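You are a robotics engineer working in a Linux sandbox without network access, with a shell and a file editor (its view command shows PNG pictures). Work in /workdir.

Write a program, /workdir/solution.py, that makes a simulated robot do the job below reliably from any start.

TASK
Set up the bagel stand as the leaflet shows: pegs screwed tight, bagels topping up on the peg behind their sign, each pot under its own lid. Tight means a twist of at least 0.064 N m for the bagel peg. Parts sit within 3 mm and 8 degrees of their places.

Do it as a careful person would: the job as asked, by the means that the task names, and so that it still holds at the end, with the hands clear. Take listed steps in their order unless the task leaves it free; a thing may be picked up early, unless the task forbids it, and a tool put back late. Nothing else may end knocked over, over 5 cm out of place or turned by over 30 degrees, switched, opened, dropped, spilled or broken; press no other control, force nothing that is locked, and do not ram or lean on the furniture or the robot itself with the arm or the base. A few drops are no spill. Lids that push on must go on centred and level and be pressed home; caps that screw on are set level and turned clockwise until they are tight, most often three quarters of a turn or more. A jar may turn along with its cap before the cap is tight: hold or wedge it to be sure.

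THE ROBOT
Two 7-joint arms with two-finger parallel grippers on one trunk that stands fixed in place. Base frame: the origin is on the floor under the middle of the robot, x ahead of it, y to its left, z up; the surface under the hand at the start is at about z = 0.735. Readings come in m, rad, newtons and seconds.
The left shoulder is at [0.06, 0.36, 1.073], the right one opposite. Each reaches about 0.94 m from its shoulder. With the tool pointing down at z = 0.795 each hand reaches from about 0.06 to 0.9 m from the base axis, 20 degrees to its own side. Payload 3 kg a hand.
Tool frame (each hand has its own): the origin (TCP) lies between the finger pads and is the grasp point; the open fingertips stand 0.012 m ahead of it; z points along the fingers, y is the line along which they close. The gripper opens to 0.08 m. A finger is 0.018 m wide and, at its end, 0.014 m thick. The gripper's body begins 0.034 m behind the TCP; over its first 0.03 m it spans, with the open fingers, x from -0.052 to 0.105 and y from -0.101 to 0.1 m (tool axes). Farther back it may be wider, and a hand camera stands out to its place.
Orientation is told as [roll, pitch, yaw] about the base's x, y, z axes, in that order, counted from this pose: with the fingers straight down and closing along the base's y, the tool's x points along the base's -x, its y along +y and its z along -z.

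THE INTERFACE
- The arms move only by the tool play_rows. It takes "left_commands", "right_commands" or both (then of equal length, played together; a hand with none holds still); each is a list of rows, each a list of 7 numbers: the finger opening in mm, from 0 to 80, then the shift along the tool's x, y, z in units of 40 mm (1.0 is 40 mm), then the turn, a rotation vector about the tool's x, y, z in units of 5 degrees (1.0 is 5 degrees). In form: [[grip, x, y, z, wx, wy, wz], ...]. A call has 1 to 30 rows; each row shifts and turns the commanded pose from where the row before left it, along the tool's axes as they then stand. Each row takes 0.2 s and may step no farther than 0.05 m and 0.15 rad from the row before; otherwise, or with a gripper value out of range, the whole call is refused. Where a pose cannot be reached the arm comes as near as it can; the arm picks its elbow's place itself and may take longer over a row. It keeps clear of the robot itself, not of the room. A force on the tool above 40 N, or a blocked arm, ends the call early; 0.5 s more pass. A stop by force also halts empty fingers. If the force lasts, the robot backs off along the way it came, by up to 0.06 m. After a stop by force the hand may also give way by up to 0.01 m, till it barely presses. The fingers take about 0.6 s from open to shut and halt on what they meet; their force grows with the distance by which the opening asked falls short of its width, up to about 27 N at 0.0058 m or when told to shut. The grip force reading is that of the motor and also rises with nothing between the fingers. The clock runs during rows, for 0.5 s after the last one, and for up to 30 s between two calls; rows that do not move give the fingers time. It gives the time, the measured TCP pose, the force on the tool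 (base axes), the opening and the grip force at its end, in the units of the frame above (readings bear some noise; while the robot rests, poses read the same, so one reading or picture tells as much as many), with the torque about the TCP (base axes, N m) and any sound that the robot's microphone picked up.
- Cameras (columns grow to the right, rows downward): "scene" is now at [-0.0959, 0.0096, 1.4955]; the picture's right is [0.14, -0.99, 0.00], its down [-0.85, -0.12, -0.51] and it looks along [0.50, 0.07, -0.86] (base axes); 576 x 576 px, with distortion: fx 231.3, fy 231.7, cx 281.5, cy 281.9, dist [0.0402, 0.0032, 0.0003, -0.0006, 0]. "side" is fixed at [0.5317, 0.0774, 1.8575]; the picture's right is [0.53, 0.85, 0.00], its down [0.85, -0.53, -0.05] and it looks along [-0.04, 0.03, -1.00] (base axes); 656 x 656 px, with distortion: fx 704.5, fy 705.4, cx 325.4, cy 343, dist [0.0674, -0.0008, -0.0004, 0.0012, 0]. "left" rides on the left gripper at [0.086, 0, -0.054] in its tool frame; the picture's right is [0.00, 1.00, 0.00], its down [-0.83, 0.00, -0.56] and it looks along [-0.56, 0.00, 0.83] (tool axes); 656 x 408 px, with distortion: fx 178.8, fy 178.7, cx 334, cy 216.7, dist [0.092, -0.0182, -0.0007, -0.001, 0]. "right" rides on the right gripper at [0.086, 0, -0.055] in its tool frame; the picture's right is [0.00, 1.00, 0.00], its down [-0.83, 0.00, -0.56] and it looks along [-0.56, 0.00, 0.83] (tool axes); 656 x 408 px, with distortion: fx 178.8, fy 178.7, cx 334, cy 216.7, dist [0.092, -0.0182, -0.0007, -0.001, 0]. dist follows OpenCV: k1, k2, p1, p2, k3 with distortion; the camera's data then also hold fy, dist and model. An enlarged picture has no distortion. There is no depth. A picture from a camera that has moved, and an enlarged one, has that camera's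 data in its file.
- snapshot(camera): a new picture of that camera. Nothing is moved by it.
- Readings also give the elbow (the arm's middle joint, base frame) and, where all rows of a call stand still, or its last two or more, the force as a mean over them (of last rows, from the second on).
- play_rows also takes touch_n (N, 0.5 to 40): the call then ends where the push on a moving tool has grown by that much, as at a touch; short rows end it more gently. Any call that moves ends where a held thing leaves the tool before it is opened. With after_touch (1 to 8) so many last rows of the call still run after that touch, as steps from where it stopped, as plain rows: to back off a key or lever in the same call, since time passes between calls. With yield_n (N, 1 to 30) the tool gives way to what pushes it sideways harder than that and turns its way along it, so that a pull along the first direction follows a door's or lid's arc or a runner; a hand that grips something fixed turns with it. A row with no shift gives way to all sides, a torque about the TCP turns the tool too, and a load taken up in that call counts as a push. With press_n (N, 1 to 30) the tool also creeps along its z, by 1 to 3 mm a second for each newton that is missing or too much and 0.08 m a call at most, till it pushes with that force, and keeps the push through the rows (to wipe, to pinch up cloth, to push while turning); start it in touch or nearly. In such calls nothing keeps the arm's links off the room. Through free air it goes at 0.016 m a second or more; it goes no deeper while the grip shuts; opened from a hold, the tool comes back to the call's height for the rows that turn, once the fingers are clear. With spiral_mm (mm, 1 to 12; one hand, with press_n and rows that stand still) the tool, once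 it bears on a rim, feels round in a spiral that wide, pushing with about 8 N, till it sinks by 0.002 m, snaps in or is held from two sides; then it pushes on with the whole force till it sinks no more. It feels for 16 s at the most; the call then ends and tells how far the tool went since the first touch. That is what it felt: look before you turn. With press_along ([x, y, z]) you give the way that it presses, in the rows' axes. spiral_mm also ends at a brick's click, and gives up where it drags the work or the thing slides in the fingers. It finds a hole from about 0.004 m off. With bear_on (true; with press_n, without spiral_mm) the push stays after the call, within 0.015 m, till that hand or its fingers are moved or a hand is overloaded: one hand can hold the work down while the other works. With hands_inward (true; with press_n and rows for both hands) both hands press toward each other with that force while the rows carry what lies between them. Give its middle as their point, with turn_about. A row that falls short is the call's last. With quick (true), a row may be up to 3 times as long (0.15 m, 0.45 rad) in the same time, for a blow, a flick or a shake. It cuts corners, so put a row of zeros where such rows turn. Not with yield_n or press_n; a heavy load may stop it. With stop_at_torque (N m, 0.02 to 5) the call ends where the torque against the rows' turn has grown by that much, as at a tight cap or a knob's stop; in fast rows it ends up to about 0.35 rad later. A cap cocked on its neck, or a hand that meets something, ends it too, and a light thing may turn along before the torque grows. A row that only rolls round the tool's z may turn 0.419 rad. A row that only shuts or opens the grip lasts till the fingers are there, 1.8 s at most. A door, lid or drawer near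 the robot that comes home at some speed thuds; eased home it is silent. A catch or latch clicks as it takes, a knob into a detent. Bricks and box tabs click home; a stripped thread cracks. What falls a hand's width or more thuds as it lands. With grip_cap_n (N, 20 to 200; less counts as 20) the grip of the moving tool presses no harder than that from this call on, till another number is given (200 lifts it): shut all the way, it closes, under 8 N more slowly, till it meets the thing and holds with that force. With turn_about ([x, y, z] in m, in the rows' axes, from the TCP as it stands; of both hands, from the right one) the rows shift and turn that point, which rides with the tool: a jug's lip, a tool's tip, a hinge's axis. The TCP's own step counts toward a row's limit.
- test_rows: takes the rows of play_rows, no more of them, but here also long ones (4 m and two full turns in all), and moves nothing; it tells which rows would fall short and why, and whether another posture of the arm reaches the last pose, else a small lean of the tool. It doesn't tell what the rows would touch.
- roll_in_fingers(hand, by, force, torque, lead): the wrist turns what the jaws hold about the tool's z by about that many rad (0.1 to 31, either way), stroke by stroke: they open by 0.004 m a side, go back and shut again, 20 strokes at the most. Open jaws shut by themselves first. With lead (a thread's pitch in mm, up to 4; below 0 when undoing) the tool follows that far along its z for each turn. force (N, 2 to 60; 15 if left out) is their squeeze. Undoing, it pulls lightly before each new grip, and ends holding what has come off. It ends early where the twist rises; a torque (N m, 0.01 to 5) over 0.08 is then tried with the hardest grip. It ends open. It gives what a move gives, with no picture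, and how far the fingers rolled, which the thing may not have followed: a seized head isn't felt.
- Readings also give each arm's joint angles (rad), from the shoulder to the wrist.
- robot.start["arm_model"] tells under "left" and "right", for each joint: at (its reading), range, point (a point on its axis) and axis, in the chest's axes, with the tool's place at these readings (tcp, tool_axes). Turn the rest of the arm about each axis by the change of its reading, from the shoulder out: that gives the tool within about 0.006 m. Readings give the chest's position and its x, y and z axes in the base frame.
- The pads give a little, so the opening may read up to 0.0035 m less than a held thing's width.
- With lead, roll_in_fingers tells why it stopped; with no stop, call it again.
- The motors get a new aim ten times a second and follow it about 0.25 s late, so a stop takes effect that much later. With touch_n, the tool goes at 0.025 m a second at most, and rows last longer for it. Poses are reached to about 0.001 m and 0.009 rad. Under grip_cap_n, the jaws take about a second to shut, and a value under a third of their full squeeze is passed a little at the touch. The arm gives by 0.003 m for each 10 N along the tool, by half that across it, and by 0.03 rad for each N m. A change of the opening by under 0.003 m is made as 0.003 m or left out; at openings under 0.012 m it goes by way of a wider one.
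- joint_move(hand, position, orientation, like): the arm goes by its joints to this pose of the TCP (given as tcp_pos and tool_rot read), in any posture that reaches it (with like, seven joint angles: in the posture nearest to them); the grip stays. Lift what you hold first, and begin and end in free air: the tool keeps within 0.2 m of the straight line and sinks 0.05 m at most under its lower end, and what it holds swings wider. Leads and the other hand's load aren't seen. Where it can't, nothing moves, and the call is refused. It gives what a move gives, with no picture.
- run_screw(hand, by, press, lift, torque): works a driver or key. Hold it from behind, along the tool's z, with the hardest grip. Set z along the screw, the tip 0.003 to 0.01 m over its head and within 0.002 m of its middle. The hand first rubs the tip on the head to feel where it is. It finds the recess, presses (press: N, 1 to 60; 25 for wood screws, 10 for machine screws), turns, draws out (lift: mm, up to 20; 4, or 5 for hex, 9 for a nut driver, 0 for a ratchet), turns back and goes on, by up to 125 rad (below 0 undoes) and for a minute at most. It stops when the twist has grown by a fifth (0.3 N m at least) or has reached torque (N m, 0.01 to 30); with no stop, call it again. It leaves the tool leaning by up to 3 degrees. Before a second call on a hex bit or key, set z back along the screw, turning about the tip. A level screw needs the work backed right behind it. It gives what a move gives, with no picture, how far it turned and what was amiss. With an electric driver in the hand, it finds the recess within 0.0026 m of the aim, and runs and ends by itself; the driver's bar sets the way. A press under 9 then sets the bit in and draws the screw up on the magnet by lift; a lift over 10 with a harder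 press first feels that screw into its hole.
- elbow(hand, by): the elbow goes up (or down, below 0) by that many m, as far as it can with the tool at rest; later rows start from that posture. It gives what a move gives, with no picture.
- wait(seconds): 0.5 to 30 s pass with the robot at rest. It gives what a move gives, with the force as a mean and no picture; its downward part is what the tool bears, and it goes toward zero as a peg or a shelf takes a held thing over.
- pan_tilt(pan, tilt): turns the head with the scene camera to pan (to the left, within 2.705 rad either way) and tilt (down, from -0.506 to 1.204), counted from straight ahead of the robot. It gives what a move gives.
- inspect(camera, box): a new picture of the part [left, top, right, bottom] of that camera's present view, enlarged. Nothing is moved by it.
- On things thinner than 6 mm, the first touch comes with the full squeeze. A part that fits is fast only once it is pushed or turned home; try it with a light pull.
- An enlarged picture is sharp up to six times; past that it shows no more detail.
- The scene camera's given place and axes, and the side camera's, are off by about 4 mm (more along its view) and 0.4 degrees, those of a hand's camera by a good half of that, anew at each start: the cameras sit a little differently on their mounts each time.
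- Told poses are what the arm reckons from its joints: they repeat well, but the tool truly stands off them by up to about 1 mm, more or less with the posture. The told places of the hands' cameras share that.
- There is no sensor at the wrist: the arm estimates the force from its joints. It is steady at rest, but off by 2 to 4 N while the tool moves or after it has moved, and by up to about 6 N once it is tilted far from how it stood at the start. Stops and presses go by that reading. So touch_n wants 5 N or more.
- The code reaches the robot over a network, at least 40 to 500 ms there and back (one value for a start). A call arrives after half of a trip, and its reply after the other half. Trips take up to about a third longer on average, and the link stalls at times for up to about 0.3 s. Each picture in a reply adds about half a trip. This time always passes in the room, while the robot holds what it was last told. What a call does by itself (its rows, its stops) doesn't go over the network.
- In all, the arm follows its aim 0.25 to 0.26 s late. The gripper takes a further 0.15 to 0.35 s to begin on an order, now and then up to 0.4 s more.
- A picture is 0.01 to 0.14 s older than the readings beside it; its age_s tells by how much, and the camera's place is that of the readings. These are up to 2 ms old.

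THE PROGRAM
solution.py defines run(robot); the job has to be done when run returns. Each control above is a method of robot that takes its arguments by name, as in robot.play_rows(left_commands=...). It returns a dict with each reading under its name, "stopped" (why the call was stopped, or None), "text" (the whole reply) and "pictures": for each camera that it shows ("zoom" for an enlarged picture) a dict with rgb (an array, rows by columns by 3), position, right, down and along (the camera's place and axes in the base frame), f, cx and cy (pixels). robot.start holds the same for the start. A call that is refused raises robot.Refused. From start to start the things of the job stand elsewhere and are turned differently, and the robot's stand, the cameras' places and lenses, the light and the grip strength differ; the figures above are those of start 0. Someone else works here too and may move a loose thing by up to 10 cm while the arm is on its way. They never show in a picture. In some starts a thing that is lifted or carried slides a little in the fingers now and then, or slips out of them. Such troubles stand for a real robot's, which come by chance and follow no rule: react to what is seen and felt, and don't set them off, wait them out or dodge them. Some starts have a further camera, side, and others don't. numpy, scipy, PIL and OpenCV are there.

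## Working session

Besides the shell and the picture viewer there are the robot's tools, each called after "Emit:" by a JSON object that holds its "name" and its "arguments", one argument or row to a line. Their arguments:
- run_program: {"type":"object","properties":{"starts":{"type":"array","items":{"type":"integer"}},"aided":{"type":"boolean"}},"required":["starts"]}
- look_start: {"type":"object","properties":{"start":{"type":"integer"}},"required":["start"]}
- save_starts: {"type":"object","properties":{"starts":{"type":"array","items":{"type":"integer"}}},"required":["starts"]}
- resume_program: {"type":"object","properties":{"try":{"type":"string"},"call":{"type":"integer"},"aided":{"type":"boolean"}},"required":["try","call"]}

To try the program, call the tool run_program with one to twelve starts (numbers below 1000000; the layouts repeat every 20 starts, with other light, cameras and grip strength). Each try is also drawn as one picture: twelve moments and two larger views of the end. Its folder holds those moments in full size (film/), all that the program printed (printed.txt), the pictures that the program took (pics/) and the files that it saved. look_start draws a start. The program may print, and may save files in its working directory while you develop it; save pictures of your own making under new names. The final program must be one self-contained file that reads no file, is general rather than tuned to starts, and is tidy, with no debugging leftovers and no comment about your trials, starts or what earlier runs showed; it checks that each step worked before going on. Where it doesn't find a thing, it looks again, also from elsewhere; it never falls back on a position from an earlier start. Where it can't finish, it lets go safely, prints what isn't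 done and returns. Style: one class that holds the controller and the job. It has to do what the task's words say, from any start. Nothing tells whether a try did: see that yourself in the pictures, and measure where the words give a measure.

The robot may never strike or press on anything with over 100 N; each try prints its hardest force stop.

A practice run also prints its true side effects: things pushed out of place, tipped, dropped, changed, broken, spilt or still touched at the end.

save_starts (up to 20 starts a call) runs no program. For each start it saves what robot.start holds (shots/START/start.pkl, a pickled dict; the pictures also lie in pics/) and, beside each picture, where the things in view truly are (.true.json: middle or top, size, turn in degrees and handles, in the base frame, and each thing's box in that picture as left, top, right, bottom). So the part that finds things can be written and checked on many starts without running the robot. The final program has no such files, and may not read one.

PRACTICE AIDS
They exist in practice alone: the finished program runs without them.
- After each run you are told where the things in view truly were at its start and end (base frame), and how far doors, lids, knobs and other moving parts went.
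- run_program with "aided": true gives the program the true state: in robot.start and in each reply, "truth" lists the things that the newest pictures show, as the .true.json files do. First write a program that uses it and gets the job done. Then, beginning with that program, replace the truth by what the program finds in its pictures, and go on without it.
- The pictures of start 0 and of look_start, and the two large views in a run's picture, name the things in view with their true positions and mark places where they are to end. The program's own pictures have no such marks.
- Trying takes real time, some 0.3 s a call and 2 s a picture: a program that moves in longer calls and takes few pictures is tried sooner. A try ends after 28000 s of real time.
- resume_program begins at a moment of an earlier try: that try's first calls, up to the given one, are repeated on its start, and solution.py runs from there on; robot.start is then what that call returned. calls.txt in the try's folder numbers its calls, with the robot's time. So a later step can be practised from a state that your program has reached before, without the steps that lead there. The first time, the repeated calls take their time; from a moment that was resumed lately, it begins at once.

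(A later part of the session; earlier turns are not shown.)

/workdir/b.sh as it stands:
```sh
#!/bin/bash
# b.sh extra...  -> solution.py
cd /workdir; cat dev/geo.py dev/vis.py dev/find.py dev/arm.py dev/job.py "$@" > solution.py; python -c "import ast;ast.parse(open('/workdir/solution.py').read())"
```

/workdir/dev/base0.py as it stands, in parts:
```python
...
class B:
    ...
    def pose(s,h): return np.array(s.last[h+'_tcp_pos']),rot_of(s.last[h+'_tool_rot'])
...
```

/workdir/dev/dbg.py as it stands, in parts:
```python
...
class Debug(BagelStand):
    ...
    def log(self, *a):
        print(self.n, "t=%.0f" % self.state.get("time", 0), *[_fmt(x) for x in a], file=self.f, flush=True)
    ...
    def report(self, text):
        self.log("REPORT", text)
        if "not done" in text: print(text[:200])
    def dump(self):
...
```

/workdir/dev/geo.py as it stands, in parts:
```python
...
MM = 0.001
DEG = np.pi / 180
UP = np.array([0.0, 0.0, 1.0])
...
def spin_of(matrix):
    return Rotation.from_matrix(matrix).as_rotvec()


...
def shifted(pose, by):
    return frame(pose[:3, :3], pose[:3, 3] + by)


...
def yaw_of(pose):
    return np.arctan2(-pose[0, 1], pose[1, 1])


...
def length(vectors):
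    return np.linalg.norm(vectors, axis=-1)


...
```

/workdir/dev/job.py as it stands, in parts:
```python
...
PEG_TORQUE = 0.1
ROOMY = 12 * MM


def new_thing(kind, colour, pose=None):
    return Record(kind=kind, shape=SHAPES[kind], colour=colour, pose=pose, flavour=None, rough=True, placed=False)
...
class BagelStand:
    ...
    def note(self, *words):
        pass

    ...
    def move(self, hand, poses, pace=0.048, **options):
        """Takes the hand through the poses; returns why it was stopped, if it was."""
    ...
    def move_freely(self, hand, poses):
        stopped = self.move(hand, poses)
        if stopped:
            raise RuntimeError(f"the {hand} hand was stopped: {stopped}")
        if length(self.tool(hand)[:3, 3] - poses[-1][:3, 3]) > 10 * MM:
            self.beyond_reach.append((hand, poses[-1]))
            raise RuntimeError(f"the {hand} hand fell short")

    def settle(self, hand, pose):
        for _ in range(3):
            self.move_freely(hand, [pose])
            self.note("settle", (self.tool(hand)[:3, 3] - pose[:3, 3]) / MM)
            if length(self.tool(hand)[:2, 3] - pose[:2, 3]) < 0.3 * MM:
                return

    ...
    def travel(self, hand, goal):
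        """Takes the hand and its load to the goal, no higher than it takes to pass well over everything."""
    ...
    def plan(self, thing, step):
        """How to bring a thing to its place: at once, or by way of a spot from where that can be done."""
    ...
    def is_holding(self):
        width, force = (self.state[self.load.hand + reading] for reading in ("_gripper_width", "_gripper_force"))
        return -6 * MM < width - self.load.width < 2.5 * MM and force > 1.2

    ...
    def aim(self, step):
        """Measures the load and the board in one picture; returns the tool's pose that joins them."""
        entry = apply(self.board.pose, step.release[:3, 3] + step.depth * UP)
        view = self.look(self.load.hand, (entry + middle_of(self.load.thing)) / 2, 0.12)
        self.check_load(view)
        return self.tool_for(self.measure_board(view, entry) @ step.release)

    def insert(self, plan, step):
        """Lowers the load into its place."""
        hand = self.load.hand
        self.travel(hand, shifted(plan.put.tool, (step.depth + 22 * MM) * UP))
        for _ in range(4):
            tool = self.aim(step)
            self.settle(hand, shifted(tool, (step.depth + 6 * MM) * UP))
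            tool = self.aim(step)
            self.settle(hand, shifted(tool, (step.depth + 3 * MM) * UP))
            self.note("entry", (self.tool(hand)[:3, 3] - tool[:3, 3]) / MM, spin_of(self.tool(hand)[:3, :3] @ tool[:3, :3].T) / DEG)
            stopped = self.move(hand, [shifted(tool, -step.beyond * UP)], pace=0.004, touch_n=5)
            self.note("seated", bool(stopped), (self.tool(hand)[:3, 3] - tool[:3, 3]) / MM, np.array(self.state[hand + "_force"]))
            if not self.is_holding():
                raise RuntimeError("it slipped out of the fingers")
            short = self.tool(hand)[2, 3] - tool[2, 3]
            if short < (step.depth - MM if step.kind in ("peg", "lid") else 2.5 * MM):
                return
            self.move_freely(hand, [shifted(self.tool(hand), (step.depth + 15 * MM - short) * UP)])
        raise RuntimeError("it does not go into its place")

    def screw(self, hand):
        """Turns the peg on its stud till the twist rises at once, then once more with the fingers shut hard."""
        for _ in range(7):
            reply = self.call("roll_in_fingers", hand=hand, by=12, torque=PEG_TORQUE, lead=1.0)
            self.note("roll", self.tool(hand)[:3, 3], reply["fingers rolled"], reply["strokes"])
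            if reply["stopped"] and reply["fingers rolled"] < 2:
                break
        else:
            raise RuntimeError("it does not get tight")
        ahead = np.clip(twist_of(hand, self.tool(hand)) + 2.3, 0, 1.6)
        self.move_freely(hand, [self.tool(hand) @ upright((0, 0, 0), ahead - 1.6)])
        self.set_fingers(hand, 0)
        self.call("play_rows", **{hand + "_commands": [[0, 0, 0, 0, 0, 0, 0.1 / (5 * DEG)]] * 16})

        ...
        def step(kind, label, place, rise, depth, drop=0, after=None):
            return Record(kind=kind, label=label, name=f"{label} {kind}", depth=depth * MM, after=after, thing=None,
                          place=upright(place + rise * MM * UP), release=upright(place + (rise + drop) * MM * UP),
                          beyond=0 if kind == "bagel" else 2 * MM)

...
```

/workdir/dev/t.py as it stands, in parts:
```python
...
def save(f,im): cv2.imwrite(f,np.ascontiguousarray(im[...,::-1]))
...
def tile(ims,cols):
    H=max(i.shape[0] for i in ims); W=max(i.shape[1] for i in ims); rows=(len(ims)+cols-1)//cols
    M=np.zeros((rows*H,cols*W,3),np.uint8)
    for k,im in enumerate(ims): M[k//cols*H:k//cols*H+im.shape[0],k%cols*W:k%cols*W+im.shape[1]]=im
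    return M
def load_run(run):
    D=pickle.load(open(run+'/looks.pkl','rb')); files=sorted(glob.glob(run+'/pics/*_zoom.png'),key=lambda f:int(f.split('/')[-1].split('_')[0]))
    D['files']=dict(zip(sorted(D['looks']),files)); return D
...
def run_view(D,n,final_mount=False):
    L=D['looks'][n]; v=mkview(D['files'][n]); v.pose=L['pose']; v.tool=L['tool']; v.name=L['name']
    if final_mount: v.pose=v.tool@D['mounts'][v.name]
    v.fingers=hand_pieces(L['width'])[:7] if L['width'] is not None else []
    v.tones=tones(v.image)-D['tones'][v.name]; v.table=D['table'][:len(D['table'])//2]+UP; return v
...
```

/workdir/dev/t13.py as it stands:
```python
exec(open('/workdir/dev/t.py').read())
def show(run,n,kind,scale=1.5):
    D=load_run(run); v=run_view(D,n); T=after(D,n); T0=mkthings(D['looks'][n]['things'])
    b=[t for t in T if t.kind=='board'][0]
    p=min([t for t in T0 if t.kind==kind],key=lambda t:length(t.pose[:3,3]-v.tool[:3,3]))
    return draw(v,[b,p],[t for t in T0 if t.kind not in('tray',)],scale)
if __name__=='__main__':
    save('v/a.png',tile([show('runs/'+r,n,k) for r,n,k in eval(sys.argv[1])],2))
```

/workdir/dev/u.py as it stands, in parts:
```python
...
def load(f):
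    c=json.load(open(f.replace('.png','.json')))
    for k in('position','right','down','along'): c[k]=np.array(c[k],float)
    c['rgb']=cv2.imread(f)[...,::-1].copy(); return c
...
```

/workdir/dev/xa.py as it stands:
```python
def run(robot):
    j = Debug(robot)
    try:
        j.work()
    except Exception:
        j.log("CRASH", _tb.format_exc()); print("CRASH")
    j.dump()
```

```bash
cd /workdir && cp dev/job.py dev/job_v2.py && python - <<'E'
s=open('dev/job.py').read()
a=s.index('    def insert(self, plan, step):'); b=s.index('    def screw(self, hand):')
s=s[:a]+'''    def insert(self, plan, step):
        """Lowers the load into its place; where it stands on the rim, feels for the place close by."""
        hand = self.load.hand
        self.travel(hand, shifted(plan.put.tool, (step.depth + 22 * MM) * UP))
        self.move_freely(hand, [shifted(self.aim(step), (step.depth + 6 * MM) * UP)])
        for aside in FEELS:
            tool = shifted(self.aim(step), self.board.pose[:3, :3] @ aside)
            if step.kind == "sign":
                tool = shifted(tool, -SIGN_SHADE * tool[:3, 0] * [1, 1, 0])
            self.settle(hand, shifted(tool, (step.depth + 3 * MM) * UP))
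            self.note("entry", aside / MM, (self.tool(hand)[:3, 3] - tool[:3, 3]) / MM, spin_of(self.tool(hand)[:3, :3] @ tool[:3, :3].T) / DEG)
            stopped = self.move(hand, [shifted(tool, -step.beyond * UP)], pace=max(step.depth / 10, 1.5 * MM), touch_n=5)
            self.note("seated", bool(stopped), (self.tool(hand)[:3, 3] - tool[:3, 3]) / MM, np.array(self.state[hand + "_force"]))
            if not self.is_holding():
                raise RuntimeError("it slipped out of the fingers")
            short = self.tool(hand)[2, 3] - tool[2, 3]
            if short < (step.depth - MM if step.kind in ("peg", "lid") else 2.5 * MM):
                return
            self.move_freely(hand, [shifted(self.tool(hand), (step.depth + 7 * MM - short) * UP)])
        raise RuntimeError("it does not go into its place")

'''+s[b:]
s=s.replace('''ROOMY = 12 * MM
''','''ROOMY = 12 * MM
SIGN_SHADE = 0.7 * MM  # a slot lies this much farther from the hand's camera than its shaded rim shows
FEELS = np.array([(0, 0, 0), (0, 0, 0), (0, 1, 0), (0, -1, 0), (1, 0, 0), (-1, 0, 0), (0, 2, 0), (0, -2, 0)]) * 0.9 * MM
''')
s=s.replace('''            self.note("settle", (self.tool(hand)[:3, 3] - pose[:3, 3]) / MM)
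            if length(self.tool(hand)[:2, 3] - pose[:2, 3]) < 0.3 * MM:''','''            if length(self.tool(hand)[:2, 3] - pose[:2, 3]) < 0.45 * MM:''')
open('dev/job.py','w').write(s)
s=open('dev/dbg.py').read()
s=s.replace('''        if "not done" in text: print(text[:200])''','''        if "not done" in text or "set up" in text: print(text[:200])
        self.reports = getattr(self, "reports", 0) + 1
        if self.reports > 9: raise KeyError("too many troubles")''')
open('dev/dbg.py','w').write(s)
E
./b.sh dev/dbg.py dev/xa.py
```

```text
(no output)
```

Emit:
{"name": "run_program", "arguments": {
  "starts": [7,112,113,114]
}}

```text
start 7: the program ran to its end; ended at 1028 s after 649 calls; force stops 0; side effects: none; picture: runs/017_start7/film.png
truly, at the start (base frame, m): bagel board middle [0.505, 0.17, 0.751], turned 69.0 degrees; sesame bagel middle [0.46, 0.517, 0.752], turned -84.0 degrees; sesame bagel middle [0.363, 0.595, 0.752], turned -14.0 degrees; sesame bagel middle [0.557, 0.44, 0.752], turned 56.0 degrees; sesame sign middle [0.513, -0.146, 0.752], turned 65.0 degrees; poppy bagel middle [0.538, 0.615, 0.752], turned -59.0 degrees; poppy bagel middle [0.373, 0.507, 0.752], turned 11.0 degrees; poppy bagel middle [0.47, 0.43, 0.752], turned 81.0 degrees; poppy sign middle [0.601, -0.108, 0.752], turned 31.0 degrees; onion bagel middle [0.383, 0.42, 0.752], turned -34.0 degrees; onion bagel middle [0.45, 0.605, 0.752], turned 36.0 degrees; onion bagel middle [0.548, 0.527, 0.752], turned 106.0 degrees; onion sign middle [0.595, -0.061, 0.752], turned 160.0 degrees; blue spread pot middle [0.449, -0.204, 0.752], turned -85.0 degrees; blue pot lid middle [0.379, -0.067, 0.748], turned -63.0 degrees; green spread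 pot middle [0.46, -0.052, 0.752], turned -88.0 degrees
truly, at the end (base frame, m): bagel board middle [0.505, 0.169, 0.751], turned 69.0 degrees; sesame bagel middle [0.418, 0.097, 0.802], turned -149.0 degrees; sesame bagel middle [0.417, 0.094, 0.822], turned -94.0 degrees; sesame bagel middle [0.418, 0.095, 0.782], turned 6.0 degrees; sesame sign middle [0.474, 0.073, 0.77], turned -111.0 degrees; poppy bagel middle [0.453, 0.191, 0.782], turned -109.0 degrees; poppy bagel middle [0.454, 0.191, 0.802], turned -38.0 degrees; poppy bagel middle [0.453, 0.188, 0.822], turned 46.0 degrees; poppy sign middle [0.51, 0.168, 0.77], turned 69.0 degrees; onion bagel middle [0.383, 0.42, 0.752], turned -34.0 degrees; onion bagel middle [0.45, 0.605, 0.752], turned 36.0 degrees; onion bagel middle [0.548, 0.527, 0.752], turned 106.0 degrees; onion sign middle [0.545, 0.261, 0.77], turned 69.0 degrees; blue spread pot middle [0.544, 0.101, 0.77], turned -46.0 degrees; blue pot lid middle [0.544, 0.1, 0.794], turned -39.0 degrees; green spread pot middle [0.579, 0.195, 0.77], turned -65.0 degrees
not done: onion bagel, onion bagel, onion bagel

start 112: the program ran to its end; ended at 1154 s after 670 calls; force stops 0; side effects: none; picture: runs/017_start112/film.png
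truly, at the start (base frame, m): bagel board middle [0.575, 0.225, 0.751], turned -177.0 degrees; sesame bagel middle [0.533, 0.517, 0.752], turned -81.0 degrees; sesame bagel middle [0.433, 0.591, 0.752], turned -11.0 degrees; sesame bagel middle [0.633, 0.444, 0.752], turned 59.0 degrees; sesame sign middle [0.551, -0.085, 0.752], turned -91.0 degrees; poppy bagel middle [0.607, 0.618, 0.752], turned -56.0 degrees; poppy bagel middle [0.446, 0.504, 0.752], turned 14.0 degrees; poppy bagel middle [0.546, 0.43, 0.752], turned 84.0 degrees; poppy sign middle [0.459, -0.249, 0.752], turned -80.0 degrees; onion bagel middle [0.459, 0.417, 0.752], turned -31.0 degrees; onion bagel middle [0.52, 0.604, 0.752], turned 39.0 degrees; onion bagel middle [0.62, 0.531, 0.752], turned 109.0 degrees; onion sign middle [0.554, 0.027, 0.752], turned -131.0 degrees; blue spread pot middle [0.516, -0.161, 0.752], turned -70.0 degrees; blue pot lid middle [0.462, -0.087, 0.748], turned -88.0 degrees; green spread pot middle [0.49, -0.012, 0.752], turned -92.0 degrees
truly, at the end (base frame, m): bagel board middle [0.574, 0.225, 0.751], turned -178.0 degrees; sesame bagel middle [0.675, 0.175, 0.802], turned -109.0 degrees; sesame bagel middle [0.676, 0.173, 0.822], turned -54.0 degrees; sesame bagel middle [0.675, 0.174, 0.782], turned 47.0 degrees; sesame sign middle [0.673, 0.233, 0.77], turned -178.0 degrees; poppy bagel middle [0.576, 0.17, 0.782], turned -83.0 degrees; poppy bagel middle [0.576, 0.169, 0.822], turned -28.0 degrees; poppy bagel middle [0.574, 0.171, 0.802], turned 56.0 degrees; poppy sign middle [0.574, 0.23, 0.77], turned 2.0 degrees; onion bagel middle [0.474, 0.167, 0.782], turned -59.0 degrees; onion bagel middle [0.52, 0.604, 0.752], turned 39.0 degrees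; onion bagel middle [0.476, 0.165, 0.802], turned 66.0 degrees; onion sign middle [0.474, 0.225, 0.77], turned -177.0 degrees; blue spread pot middle [0.622, 0.286, 0.77], turned -23.0 degrees; blue pot lid middle [0.622, 0.287, 0.794], turned -40.0 degrees; green spread pot middle [0.521, 0.282, 0.77], turned -59.0 degrees
not done: onion bagel, onion bagel

start 113: the program ran to its end; ended at 799 s after 349 calls; force stops 0; side effects: none; picture: runs/017_start113/film.png
truly, at the start (base frame, m): bagel board middle [0.599, 0.226, 0.751], turned 170.0 degrees; sesame bagel middle [0.612, 0.532, 0.752], turned -88.0 degrees; sesame bagel middle [0.521, 0.617, 0.752], turned -18.0 degrees; sesame bagel middle [0.703, 0.447, 0.752], turned 52.0 degrees; sesame sign middle [0.732, 0.045, 0.752], turned -81.0 degrees; poppy bagel middle [0.697, 0.622, 0.752], turned -63.0 degrees; poppy bagel middle [0.524, 0.529, 0.752], turned 7.0 degrees; poppy bagel middle [0.615, 0.444, 0.752], turned 77.0 degrees; poppy sign middle [0.704, -0.175, 0.752], turned -135.0 degrees; onion bagel middle [0.527, 0.441, 0.752], turned -38.0 degrees; onion bagel middle [0.609, 0.62, 0.752], turned 32.0 degrees; onion bagel middle [0.7, 0.534, 0.752], turned 102.0 degrees; onion sign middle [0.632, 0.024, 0.752], turned -96.0 degrees; blue spread pot middle [0.544, -0.051, 0.752], turned -97.0 degrees; blue pot lid middle [0.46, 0.036, 0.748], turned -66.0 degrees; green spread pot middle [0.58, 0.027, 0.752], turned -81.0 degrees
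truly, at the end (base frame, m): bagel board middle [0.598, 0.226, 0.751], turned 169.0 degrees; sesame bagel middle [0.611, 0.531, 0.752], turned -90.0 degrees; sesame bagel middle [0.521, 0.617, 0.752], turned -18.0 degrees; sesame bagel middle [0.686, 0.153, 0.782], turned 25.0 degrees; sesame sign middle [0.732, 0.045, 0.752], turned -81.0 degrees; poppy bagel middle [0.697, 0.622, 0.752], turned -63.0 degrees; poppy bagel middle [0.524, 0.529, 0.752], turned 7.0 degrees; poppy bagel middle [0.587, 0.174, 0.782], turned 51.0 degrees; poppy sign middle [0.704, -0.175, 0.752], turned -135.0 degrees; onion bagel middle [0.49, 0.19, 0.782], turned -63.0 degrees; onion bagel middle [0.609, 0.62, 0.752], turned 32.0 degrees; onion bagel middle [0.489, 0.194, 0.802], turned 75.0 degrees; onion sign middle [0.632, 0.024, 0.752], turned -96.0 degrees; blue spread pot middle [0.544, -0.051, 0.752], turned -97.0 degrees; blue pot lid middle [0.46, 0.036, 0.748], turned -66.0 degrees; green spread pot middle [0.58, 0.027, 0.752], turned -81.0 degrees
CRASH

start 114: the program ran to its end; ended at 1076 s after 622 calls; force stops 0; side effects: none; picture: runs/017_start114/film.png
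truly, at the start (base frame, m): bagel board middle [0.476, 0.163, 0.751], turned 169.0 degrees; sesame bagel middle [0.476, 0.497, 0.752], turned -113.0 degrees; sesame bagel middle [0.429, 0.612, 0.752], turned -43.0 degrees; sesame bagel middle [0.523, 0.381, 0.752], turned 27.0 degrees; sesame sign middle [0.512, -0.07, 0.752], turned -85.0 degrees; poppy bagel middle [0.591, 0.544, 0.752], turned -88.0 degrees; poppy bagel middle [0.395, 0.531, 0.752], turned -18.0 degrees; poppy bagel middle [0.442, 0.416, 0.752], turned 52.0 degrees; poppy sign middle [0.506, -0.19, 0.752], turned -86.0 degrees; onion bagel middle [0.36, 0.45, 0.752], turned -63.0 degrees; onion bagel middle [0.51, 0.578, 0.752], turned 7.0 degrees; onion bagel middle [0.557, 0.463, 0.752], turned 77.0 degrees; onion sign middle [0.413, 0.013, 0.752], turned -1.0 degrees; blue spread pot middle [0.428, -0.123, 0.752], turned -108.0 degrees; blue pot lid middle [0.313, -0.028, 0.748], turned 16.0 degrees; green spread pot middle [0.415, -0.034, 0.752], turned -97.0 degrees
truly, at the end (base frame, m): bagel board middle [0.477, 0.162, 0.751], turned 169.0 degrees; sesame bagel middle [0.565, 0.092, 0.802], turned -171.0 degrees; sesame bagel middle [0.564, 0.09, 0.822], turned -99.0 degrees; sesame bagel middle [0.565, 0.09, 0.782], turned 18.0 degrees; sesame sign middle [0.512, -0.07, 0.752], turned -85.0 degrees; poppy bagel middle [0.466, 0.109, 0.822], turned -143.0 degrees; poppy bagel middle [0.466, 0.108, 0.802], turned -73.0 degrees; poppy bagel middle [0.465, 0.11, 0.782], turned 39.0 degrees; poppy sign middle [0.506, -0.19, 0.752], turned -86.0 degrees; onion bagel middle [0.369, 0.126, 0.802], turned -116.0 degrees; onion bagel middle [0.368, 0.126, 0.822], turned -67.0 degrees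; onion bagel middle [0.368, 0.125, 0.782], turned 5.0 degrees; onion sign middle [0.413, 0.013, 0.752], turned -1.0 degrees; blue spread pot middle [0.428, -0.123, 0.752], turned -108.0 degrees; blue pot lid middle [0.313, -0.028, 0.748], turned 16.0 degrees; green spread pot middle [0.415, -0.034, 0.752], turned -97.0 degrees
CRASH
```

```bash
cd /workdir; for s in 7 112 113 114; do echo == $s; grep -E "REPORT|CRASH|BEYOND|Error" runs/017_start$s/log.txt | cut -c1-150 | head -14; done
```

```text
== 7
186 t=521 REPORT onion bagel: it could not be taken
224 t=552 REPORT onion bagel: it could not be taken
262 t=587 REPORT onion bagel: it could not be taken
300 t=621 REPORT onion bagel: it could not be taken
338 t=653 REPORT onion bagel: it could not be taken
376 t=688 REPORT onion bagel: it could not be taken
649 t=1028 REPORT not done: onion bagel, onion bagel, onion bagel
== 112
267 t=674 REPORT onion bagel: it slipped out of the fingers
306 t=713 REPORT onion bagel: it could not be taken
344 t=747 REPORT onion bagel: it could not be taken
382 t=782 REPORT onion bagel: it could not be taken
420 t=816 REPORT onion bagel: it could not be taken
458 t=850 REPORT onion bagel: it could not be taken
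670 t=1154 REPORT not done: onion bagel, onion bagel
== 113
186 t=603 REPORT onion bagel: the left hand was stopped: stopped in row 1 (left hand): the held thing left the tool; the commanded pose is now the mea
205 t=627 REPORT onion bagel: it slipped out of the fingers
211 t=634 REPORT onion bagel: it is not where it was
249 t=676 REPORT onion bagel: it could not be taken
261 t=690 REPORT onion bagel: the left hand was stopped: stopped in row 1 (left hand): the held thing left the tool; the commanded pose is now the mea
301 t=744 REPORT sesame bagel: the left hand was stopped: stopped in row 1 (left hand): the held thing left the tool; the commanded pose is now the me
313 t=757 REPORT sesame bagel: the fingers missed it
325 t=771 REPORT sesame bagel: the fingers missed it
337 t=785 REPORT sesame bagel: the fingers missed it
349 t=799 REPORT sesame bagel: the fingers missed it
349 t=799 CRASH Traceback (most recent call last):
    raise RuntimeError("the fingers missed it")
RuntimeError: the fingers missed it
    if self.reports > 9: raise KeyError("too many troubles")
== 114
179 t=522 REPORT onion bagel: it slipped out of the fingers
185 t=528 REPORT onion bagel: it is not where it was
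211 t=551 REPORT onion bagel: the left hand was stopped: stopped in row 1 (left hand): the held thing left the tool; the commanded pose is now the mea
307 t=661 REPORT onion bagel: the left hand was stopped: stopped in row 1 (left hand): the held thing left the tool; the commanded pose is now the mea
370 t=722 REPORT sesame bagel: it could not be taken
408 t=747 REPORT sesame bagel: it could not be taken
496 t=874 REPORT onion bagel: it is nowhere to be seen
538 t=942 REPORT onion bagel: it is nowhere to be seen
580 t=1010 REPORT onion bagel: it is nowhere to be seen
622 t=1075 REPORT onion bagel: it is nowhere to be seen
622 t=1075 CRASH Traceback (most recent call last):
    raise RuntimeError("it is nowhere to be seen")
RuntimeError: it is nowhere to be seen
    if self.reports > 9: raise KeyError("too many troubles")
```

View /workdir/runs/017_start7/film.png

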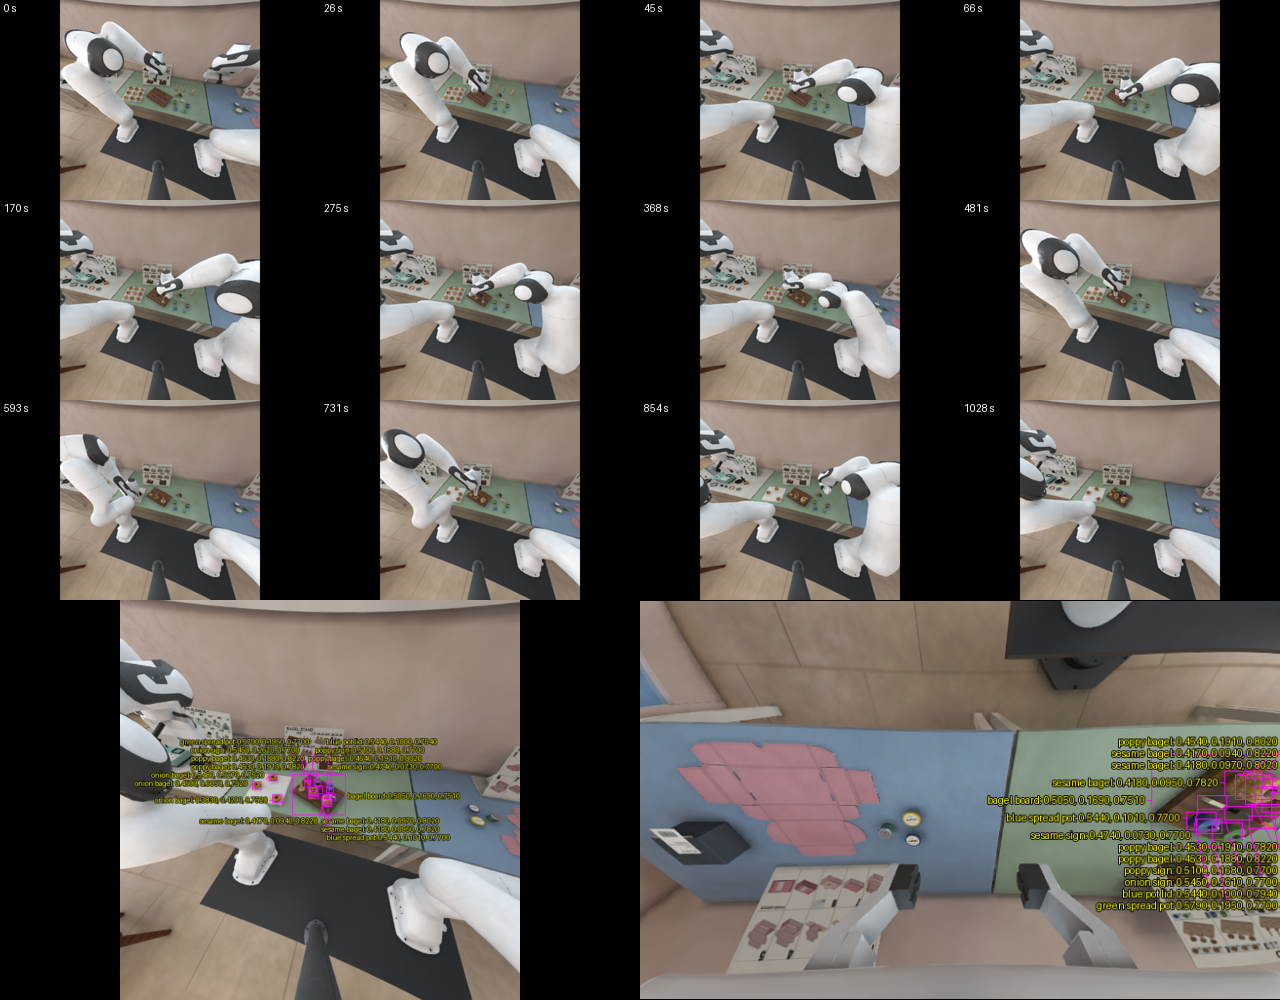

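```bash
cd /workdir && awk '$1>=118 && $1<=190' runs/017_start7/log.txt | cut -c1-150 | head -75
```

```text
119 t=446 load 0.76 0.145 0.844 [0.1808 0.3969 0.8516] [-0 -2.2 -0.2]
121 t=452 load 0.72 0.206 0.573 [0.4127 0.504 0.8151] [0 -2.4 -0.2]
121 t=452 board 1 [-1.5 0.7 -0.1] -0.0112
123 t=454 load 0.712 0.208 0.567 [0.5668 0.461 0.5731] [-0.1 -2 -0.2]
123 t=454 board 1 [-0.0286 0.2077 -0.0536] 0.0761
124 t=455 entry [0 0 0] [-0.4 -0 50] [0.0527 -0.2658 -0.0357]
125 t=458 seated False [-0.1707 -0.3303 0.6449] [0.6 -0.6 1.1]
128 t=460 board 0.972 [-0.0614 -0.6101 -0.119] -0.0148
128 t=460 placed sesame bagel 0.78 0.915 0.503 [2.1 0.7 1] [-0.1734 0.9438 -0.0059]
128 t=460 STEP 4 poppy bagel
130 t=460 plan left -0.0292 via None pick [0.5314 0.6135 0.759] -13.3 3.92e-12 put [0.4529 0.188 0.825] -11.7
132 t=466 locate bagel dough 0.918 0.672 [0.5374 0.6151 0.7422]
132 t=466 locate bagel dough 0.803 0.619 [0.4504 0.6041 0.742]
132 t=466 locate bagel dough 0.879 0.533 [0.4598 0.517 0.7421]
132 t=466 locate bagel dough 0.92 0.672 [0.5374 0.6151 0.7422]
136 t=470 locate bagel dough 0.9 0.45 [0.5374 0.6154 0.7421]
138 t=473 grip 58.1 4.7 [0.2346 0.59 -0.5339]
140 t=474 load 0.667 0.145 0.848 [-0.1141 0.2875 -0.4787] [-0.4 -1.3 -0]
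142 t=481 load 0.63 0.227 0.603 [-0.0545 0.8459 -0.3693] [0.5 -1.7 0]
142 t=481 board 0.762 [-0.0064 0.5369 -0.1584] -0.00412
144 t=482 load 0.654 0.297 0.532 [0.065 0.6492 -0.2559] [0.1 -2.1 -0]
144 t=482 board 0.74 [0.2751 -0.0908 -0.1652] 0.00997
145 t=484 entry [0 0 0] [-0.1 -0.4 50.5] [0.062 0.3285 0.043]
146 t=486 seated False [-0.4284 0.9038 0.2521] [-0.1 -0.8 0.6]
149 t=489 board 0.935 [0.048 -0.302 -0.1799] -0.0501
149 t=489 placed poppy bagel 0.796 0.963 0.526 [3.6 1.6 0.8] [-1 1.4 0]
149 t=489 STEP 5 onion bagel
151 t=489 plan left -0.0219 via None pick [0.3773 0.4187 0.759] -10.5 -8.58e-13 put [0.4881 0.2819 0.825] -10.1
153 t=493 locate bagel dough 0.905 0.638 [0.3829 0.4204 0.7421]
153 t=493 locate bagel dough 0.846 0.675 [0.3733 0.5077 0.7421]
153 t=493 locate bagel dough 0.905 0.638 [0.3829 0.4204 0.7421]
157 t=496 locate bagel dough 0.852 0.35 [0.3827 0.4208 0.7421]
158 t=497 plan left -0.00606 via None pick [0.3829 0.4204 0.7591] -10.6 2.59e-11 put [0.4881 0.2819 0.825] -10.1
160 t=498 locate bagel dough 0.913 0.69 [0.3828 0.4201 0.7421]
164 t=501 locate bagel dough 0.856 0.367 [0.3827 0.4208 0.7421]
165 t=503 plan left -0.00553 via None pick [0.3828 0.4201 0.7591] -10.6 2.14e-11 put [0.4881 0.2819 0.825] -10.1
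167 t=504 locate bagel dough 0.905 0.69 [0.3828 0.4203 0.7421]
171 t=507 locate bagel dough 0.809 0.35 [0.3827 0.4211 0.7421]
172 t=509 plan left -0.013 via None pick [0.3828 0.4203 0.7591] -10.6 2.11e-11 put [0.4881 0.2819 0.825] -10.1
174 t=510 locate bagel dough 0.911 0.655 [0.3828 0.4202 0.7421]
178 t=514 locate bagel dough 0.83 0.367 [0.3823 0.4207 0.7422]
179 t=515 plan left -0.00626 via None pick [0.3828 0.4202 0.7591] -10.6 2.25e-11 put [0.4881 0.2819 0.825] -10.1
181 t=516 locate bagel dough 0.888 0.638 [0.3825 0.4204 0.7421]
185 t=519 locate bagel dough 0.814 0.4 [0.3823 0.4207 0.7422]
186 t=521 REPORT onion bagel: it could not be taken
187 t=522 STEP 5 onion bagel
189 t=522 plan left -0.00618 via None pick [0.3825 0.4204 0.7591] -10.6 2.26e-11 put [0.4881 0.2819 0.825] -10.1
```

```bash
cd /workdir && python dev/t13.py "[('017_start7',157,'bagel'),('017_start7',153,'bagel'),('017_start7',144,'bagel'),('017_start7',149,'bagel')]"; for s in 112 113 114; do echo == $s; grep -E "grip|REPORT|STEP|sound" runs/017_start$s/log.txt | awk '$1>100' | cut -c1-60 | sed 's/t=[0-9]* //' | head -36 | paste - - - ; done
```

```text
== 112
118 STEP 3 sesame bagel	141 grip 57.2 1.8 [-0.2 -0.3 -1.2]	152 STEP 4 poppy bagel
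166 grip 58.1 4.4 [0.0199 0.1577 -0.1696]	179 STEP 5 onion bagel	189 grip 56.9 2.1 [0.1683 0.9215 0.3622]
202 STEP 6 sesame bagel	219 grip 57.5 3.4 [0.422 -0.2634 0.2899]	232 STEP 7 poppy bagel
242 grip 58 3.2 [-0.227 -0.2109 -0.3459]	253 STEP 8 onion bagel	263 grip 57 2.4 [-0.7299 0.4198 0.7386]
267 REPORT onion bagel: it slipped out of the fingers	269 STEP 8 onion bagel	306 REPORT onion bagel: it could not be taken
307 STEP 8 onion bagel	344 REPORT onion bagel: it could not be taken	345 STEP 8 onion bagel
382 REPORT onion bagel: it could not be taken	383 STEP 8 onion bagel	420 REPORT onion bagel: it could not be taken
421 STEP 8 onion bagel	458 REPORT onion bagel: it could not be taken	459 STEP 9 sesame bagel
476 grip 57.2 3.5 [-0.5279 0.6809 -0.4651]	489 STEP 10 poppy bagel	499 grip 57.2 2.1 [-0.2461 -0.0216 0.3109]
510 STEP 12 sesame sign	520 grip 49.3 22.5 [-0.7441 -0.4416 0.5827]	532 STEP 13 poppy sign
542 grip 49.3 22.3 [0.3704 -0.6113 0.233]	554 STEP 14 onion sign	564 grip 49.3 22.1 [0.5256 0.9042 -0.15]
577 STEP 15 blue pot	587 grip 47.5 22.4 [-0.1474 0.2983 -0.4135]	600 STEP 16 green pot
== 113
109 grip 12.2 28.1 [-0.2049 0.7378 -0.26]	128 STEP 3 sesame bagel	140 grip 57.5 5.7 [-0.5298 0.6168 -0.291]
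153 STEP 4 poppy bagel	163 grip 57.8 5.1 [-0.1383 -0.8506 -0.0269]	175 STEP 5 onion bagel
185 grip 56.1 2 [0.1802 0.2572 0.3196]	186 REPORT onion bagel: the left hand was stopped: sto	191 STEP 5 onion bagel
201 grip 56.4 1.6 [0.1308 0.8885 0.3503]	205 REPORT onion bagel: it slipped out of the fingers	207 STEP 5 onion bagel
211 REPORT onion bagel: it is not where it was	212 STEP 5 onion bagel	249 REPORT onion bagel: it could not be taken
250 STEP 5 onion bagel	260 grip 55.4 4.6 [0.2519 0.3862 0.8759]	261 REPORT onion bagel: the left hand was stopped: sto
267 STEP 5 onion bagel	277 grip 55.4 2.2 [0.0802 -0.5136 -0.2252]	290 STEP 6 sesame bagel
300 grip 55.8 9.7 [0.3941 -0.0998 0.4915]	301 REPORT sesame bagel: the left hand was stopped: st	303 STEP 6 sesame bagel
313 grip 56.1 0.1 [-0.2952 -0.4791 0.072]	313 REPORT sesame bagel: the fingers missed it	315 STEP 6 sesame bagel
325 grip 56.1 0.1 [-0.1857 -0.0551 0.0466]	325 REPORT sesame bagel: the fingers missed it	327 STEP 6 sesame bagel
337 grip 56.1 0 [0.2361 1.071 0.1414]	337 REPORT sesame bagel: the fingers missed it	339 STEP 6 sesame bagel
349 grip 56.1 0.1 [-0.0858 -0.1607 0.3243]	349 REPORT sesame bagel: the fingers missed it	
== 114
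103 STEP 3 sesame bagel	122 grip 57.6 5.4 [0.5865 0.3674 -0.5812]	135 STEP 4 poppy bagel
145 grip 57 5.7 [-0.4371 0.2104 -0.0476]	158 STEP 5 onion bagel	175 grip 55.5 1.9 [-0.0247 0.072 1.143]
179 REPORT onion bagel: it slipped out of the fingers	181 STEP 5 onion bagel	185 REPORT onion bagel: it is not where it was
186 STEP 5 onion bagel	210 grip 56.1 1.5 [0.4752 0.3957 -0.2069]	211 REPORT onion bagel: the left hand was stopped: sto
217 STEP 5 onion bagel	241 grip 55.5 1.5 [-0.3967 0.2085 -0.1851]	252 STEP 6 sesame bagel
262 grip 57 4.9 [-0.1156 0.4074 -0.4381]	274 STEP 7 poppy bagel	284 grip 57.6 5.5 [-0.3578 -0.5009 0.0355]
296 STEP 8 onion bagel	306 grip 56.1 1.7 [-0.1673 0.7847 0.4326]	307 REPORT onion bagel: the left hand was stopped: sto
312 STEP 8 onion bagel	322 grip 54.9 2.2 [-0.0861 0.3689 0.0758]	333 STEP 9 sesame bagel
370 REPORT sesame bagel: it could not be taken	371 STEP 9 sesame bagel	408 REPORT sesame bagel: it could not be taken
409 STEP 9 sesame bagel	419 grip 57.6 5.8 [-0.1781 -0.2343 -0.6334]	433 STEP 10 poppy bagel
443 grip 57.6 5.9 [0.414 -0.1662 -0.1288]	455 STEP 11 onion bagel	496 REPORT onion bagel: it is nowhere to be seen
497 STEP 11 onion bagel	538 REPORT onion bagel: it is nowhere to be seen	539 STEP 11 onion bagel
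```

View /workdir/v/a.png

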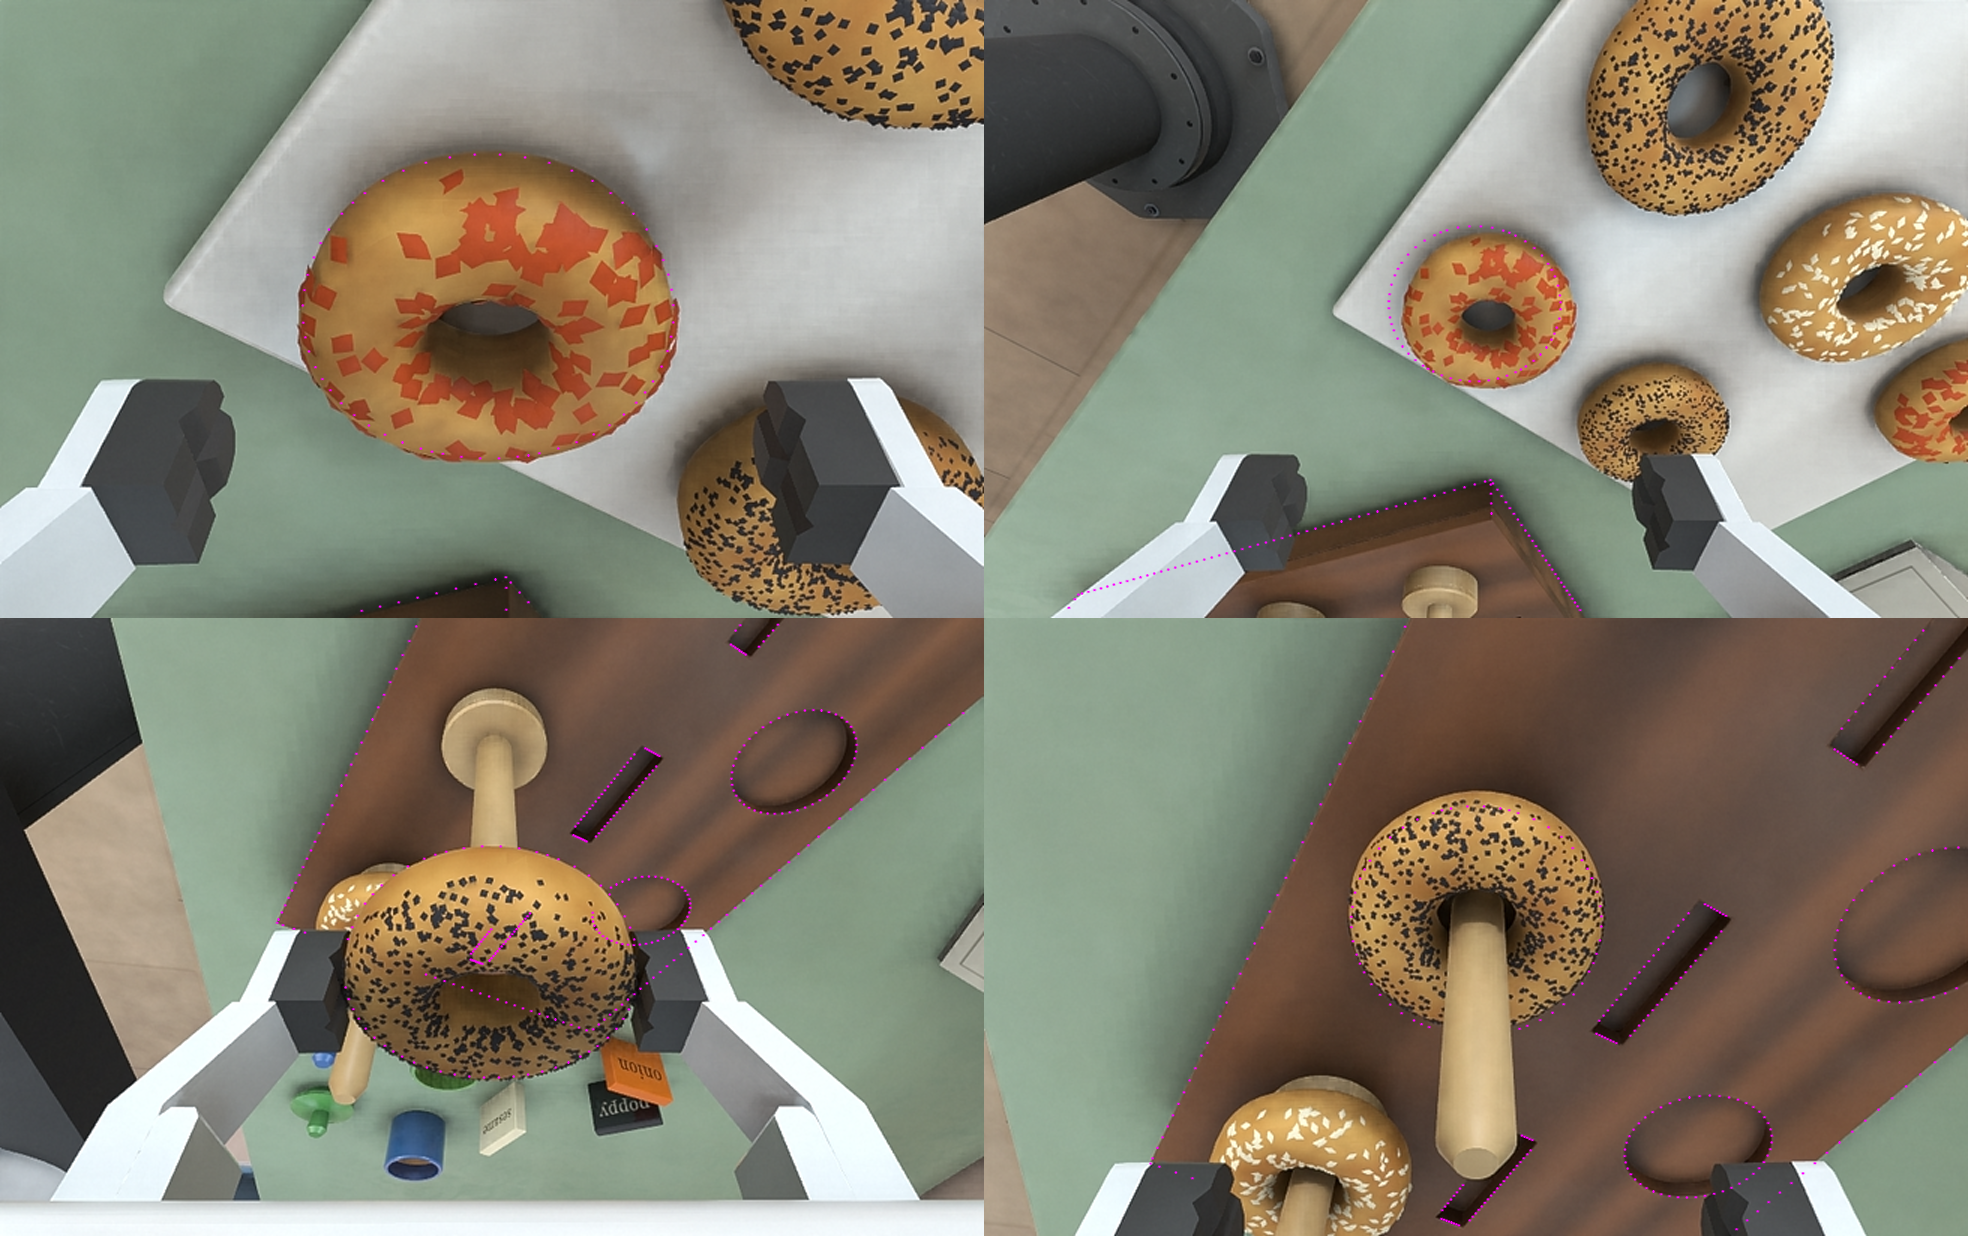

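```bash
cd /workdir && sed -n '299,304p' runs/017_start113/calls.txt | cut -c1-220; ls runs/017_start113 | grep -v state_ ; cat > dev/t17.py <<'E'
exec(open('/workdir/dev/t.py').read())
rows=[]
for s,l in ((7,7),(112,12),(113,13),(114,14)):
    run=f'runs/017_start{s}'; D=pickle.load(open(run+'/looks.pkl','rb'))
    tr=[]
    for f in glob.glob(f'shots/{l}/pics/*.true.json'):
        t=json.load(open(f)); t=t if isinstance(t,list) else t['things']; tr+=[x for x in t if x['name'].endswith('bagel')]
    for line in open(run+'/log.txt'):
        w=line.split()
        if len(w)>4 and w[2]=='grip' and 53<float(w[3])<62:
            n=int(w[0]); k=max(k for k in D['looks'] if k<n); T=D['looks'][k]['tool']
            b=min(tr,key=lambda x:length(np.array(x['centre'][:2])-T[:2,3]))
            rows.append((round((yaw_of(T)/DEG-b['yaw'])%180),s,n,b['name'][:3],w[3],w[4],round(length(np.array(b['centre'][:2])-T[:2,3])*1e3)))
for r in sorted(rows): print(*r,end=' | ')
E
python dev/t17.py
```

```text
299 741.1 s play_rows
300 742.9 s play_rows
301 743.6 s play_rows
302 745.0 s play_rows
303 746.1 s play_rows
304 746.9 s test_rows
calls.txt
film
film.png
log.txt
looks.pkl
pics
printed.txt
solution.py
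1 112 189 oni 56.9 2.1 1 | 26 112 166 pop 58.1 4.4 0 | 29 7 138 pop 58.1 4.7 1 | 33 113 260 oni 55.4 4.6 1 | 33 113 277 oni 55.4 2.2 1 | 38 114 262 ses 57 4.9 1 | 42 113 337 ses 56.1 0 2 | 43 113 300 ses 55.8 9.7 1 | 43 113 313 ses 56.1 0.1 1 | 43 113 325 ses 56.1 0.1 1 | 43 113 349 ses 56.1 0.1 1 | 43 114 175 oni 55.5 1.9 2 | 51 112 219 ses 57.5 3.4 1 | 54 7 387 ses 57.8 4 1 | 54 7 474 pop 57.8 3.3 1 | 56 112 263 oni 57 2.4 1 | 58 113 163 pop 57.8 5.1 1 | 66 112 242 pop 58 3.2 1 | 68 114 145 pop 57 5.7 2 | 76 112 141 ses 57.2 1.8 1 | 79 7 117 ses 57.4 3.2 1 | 83 113 140 ses 57.5 5.7 2 | 93 114 122 ses 57.6 5.4 1 | 98 114 306 oni 56.1 1.7 1 | 98 114 322 oni 54.9 2.2 1 | 123 114 284 pop 57.6 5.5 1 | 136 112 499 pop 57.2 2.1 1 | 139 7 408 pop 57.4 3 1 | 148 114 419 ses 57.6 5.8 2 | 161 112 476 ses 57.2 3.5 1 | 168 114 210 oni 56.1 1.5 1 | 168 114 241 oni 55.5 1.5 1 | 173 113 185 oni 56.1 2 0 | 173 113 201 oni 56.4 1.6 1 | 178 114 443 pop 57.6 5.9 2 | 179 7 431 ses 58.1 3.8 1 | 
```

```bash
cd /workdir && awk '$1>=290 && $1<=325' runs/017_start113/log.txt | cut -c1-170; python - <<'E'
exec(open('/workdir/dev/t.py').read())
D=load_run('runs/017_start113'); print([n for n in D['looks'] if 170<n<330])
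E
```

```text
290 t=729 board 0.97 [0.1191 0.0051 0.2536] -0.0866
290 t=729 placed onion bagel 0.531 0.79 0.492 [0.8348 -0.3395 0.0832] [0.2766 -0.0454 0.0082]
290 t=729 STEP 6 sesame bagel
292 t=729 plan left -0.21 via None pick [0.6134 0.5315 0.759] -17.2 -4.55e-12 put [0.6863 0.153 0.825] -7.6
294 t=735 locate bagel dough 0.674 0.6 [0.6107 0.6192 0.742]
294 t=735 locate bagel dough 0.859 0.586 [0.6123 0.5314 0.7421]
298 t=739 locate bagel dough 0.887 0.533 [0.612 0.5316 0.7422]
300 t=743 grip 55.8 9.7 [0.3941 -0.0998 0.4915]
301 t=744 play_rows STOPPED stopped in row 1 (left hand): the held thing left the tool; the commanded pose is now the  
301 t=744 REPORT sesame bagel: the left hand was stopped: stopped in row 1 (left hand): the held thing left the tool; the commanded pose is now the measured one
303 t=746 STEP 6 sesame bagel
305 t=746 plan left -0.112 via None pick [0.612 0.5316 0.759] -17.2 -0 put [0.6863 0.153 0.825] -7.6
307 t=749 locate bagel dough 0.825 0.586 [0.612 0.5314 0.742]
311 t=753 locate bagel dough 0.852 0.467 [0.6121 0.5313 0.742]
313 t=757 grip 56.1 0.1 [-0.2952 -0.4791 0.072]
313 t=757 REPORT sesame bagel: the fingers missed it
315 t=760 STEP 6 sesame bagel
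317 t=760 plan left -0.112 via None pick [0.6121 0.5313 0.759] -17.3 -0 put [0.6863 0.153 0.825] -7.6
319 t=763 locate bagel dough 0.858 0.569 [0.6112 0.531 0.742]
323 t=767 locate bagel dough 0.872 0.483 [0.6115 0.531 0.7421]
325 t=771 grip 56.1 0.1 [-0.1857 -0.0551 0.0466]
325 t=771 REPORT sesame bagel: the fingers missed it
[175, 179, 183, 195, 199, 203, 205, 211, 216, 220, 223, 227, 230, 234, 237, 241, 244, 248, 254, 258, 263, 271, 275, 279, 281, 283, 290, 294, 298, 307, 311, 319, 323]
```

```bash
cd /workdir && python - <<'E'
exec(open('/workdir/dev/t.py').read())
D=load_run('runs/017_start113')
ims=[]
for n in (298,311,183,199,203,205,211,263,279):
    v=run_view(D,n); im=v.rgb.copy(); cv2.putText(im,str(n),(5,25),0,0.8,(255,255,0),2); ims.append(cv2.resize(im,None,fx=.8,fy=.8,interpolation=cv2.INTER_AREA))
save('v/a.png',tile(ims,3))
E
awk '$1>=183 && $1<=212' runs/017_start113/log.txt | cut -c1-150
```

```text
183 t=598 locate bagel dough 0.812 0.467 [0.5266 0.4408 0.742]
185 t=602 grip 56.1 2 [0.1802 0.2572 0.3196]
186 t=603 play_rows STOPPED stopped in row 1 (left hand): the held thing left the tool; the commanded pose is now the  
186 t=603 REPORT onion bagel: the left hand was stopped: stopped in row 1 (left hand): the held thing left the tool; the commanded pose is now the mea
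191 t=610 STEP 5 onion bagel
193 t=610 plan left -0.0652 via None pick [0.5268 0.4412 0.759] -9.88 -0 put [0.4897 0.1907 0.825] -4.32
195 t=613 locate bagel dough 0.893 0.586 [0.5276 0.4406 0.7421]
199 t=617 locate bagel dough 0.812 0.467 [0.5274 0.4412 0.7419]
201 t=621 grip 56.4 1.6 [0.1308 0.8885 0.3503]
203 t=622 load 0.612 0.15 0.633 [0.2208 0.4267 0.7137] [-0.3 -2.7 -0.1]
205 t=627 REPORT onion bagel: it slipped out of the fingers
207 t=631 STEP 5 onion bagel
209 t=631 plan left -0.014 via None pick [0.4896 0.1891 0.777] -4.11 -0 put [0.4897 0.1907 0.825] -4.32
211 t=634 locate pot green 0.431 0.532 [0.5799 0.0257 0.735]
211 t=634 locate lid blue 0.832 0.613 [0.4593 0.0358 0.735]
211 t=634 locate lid green 0.408 0.561 [0.4452 -0.041 0.735]
211 t=634 locate sign onion 0.629 0.855 [0.6324 0.0215 0.7349]
211 t=634 locate bagel dough 0.31 0.316 [0.4933 0.1763 0.76]
211 t=634 locate bagel dough 0.31 0.342 [0.4933 0.1763 0.76]
211 t=634 REPORT onion bagel: it is not where it was
212 t=636 STEP 5 onion bagel
```

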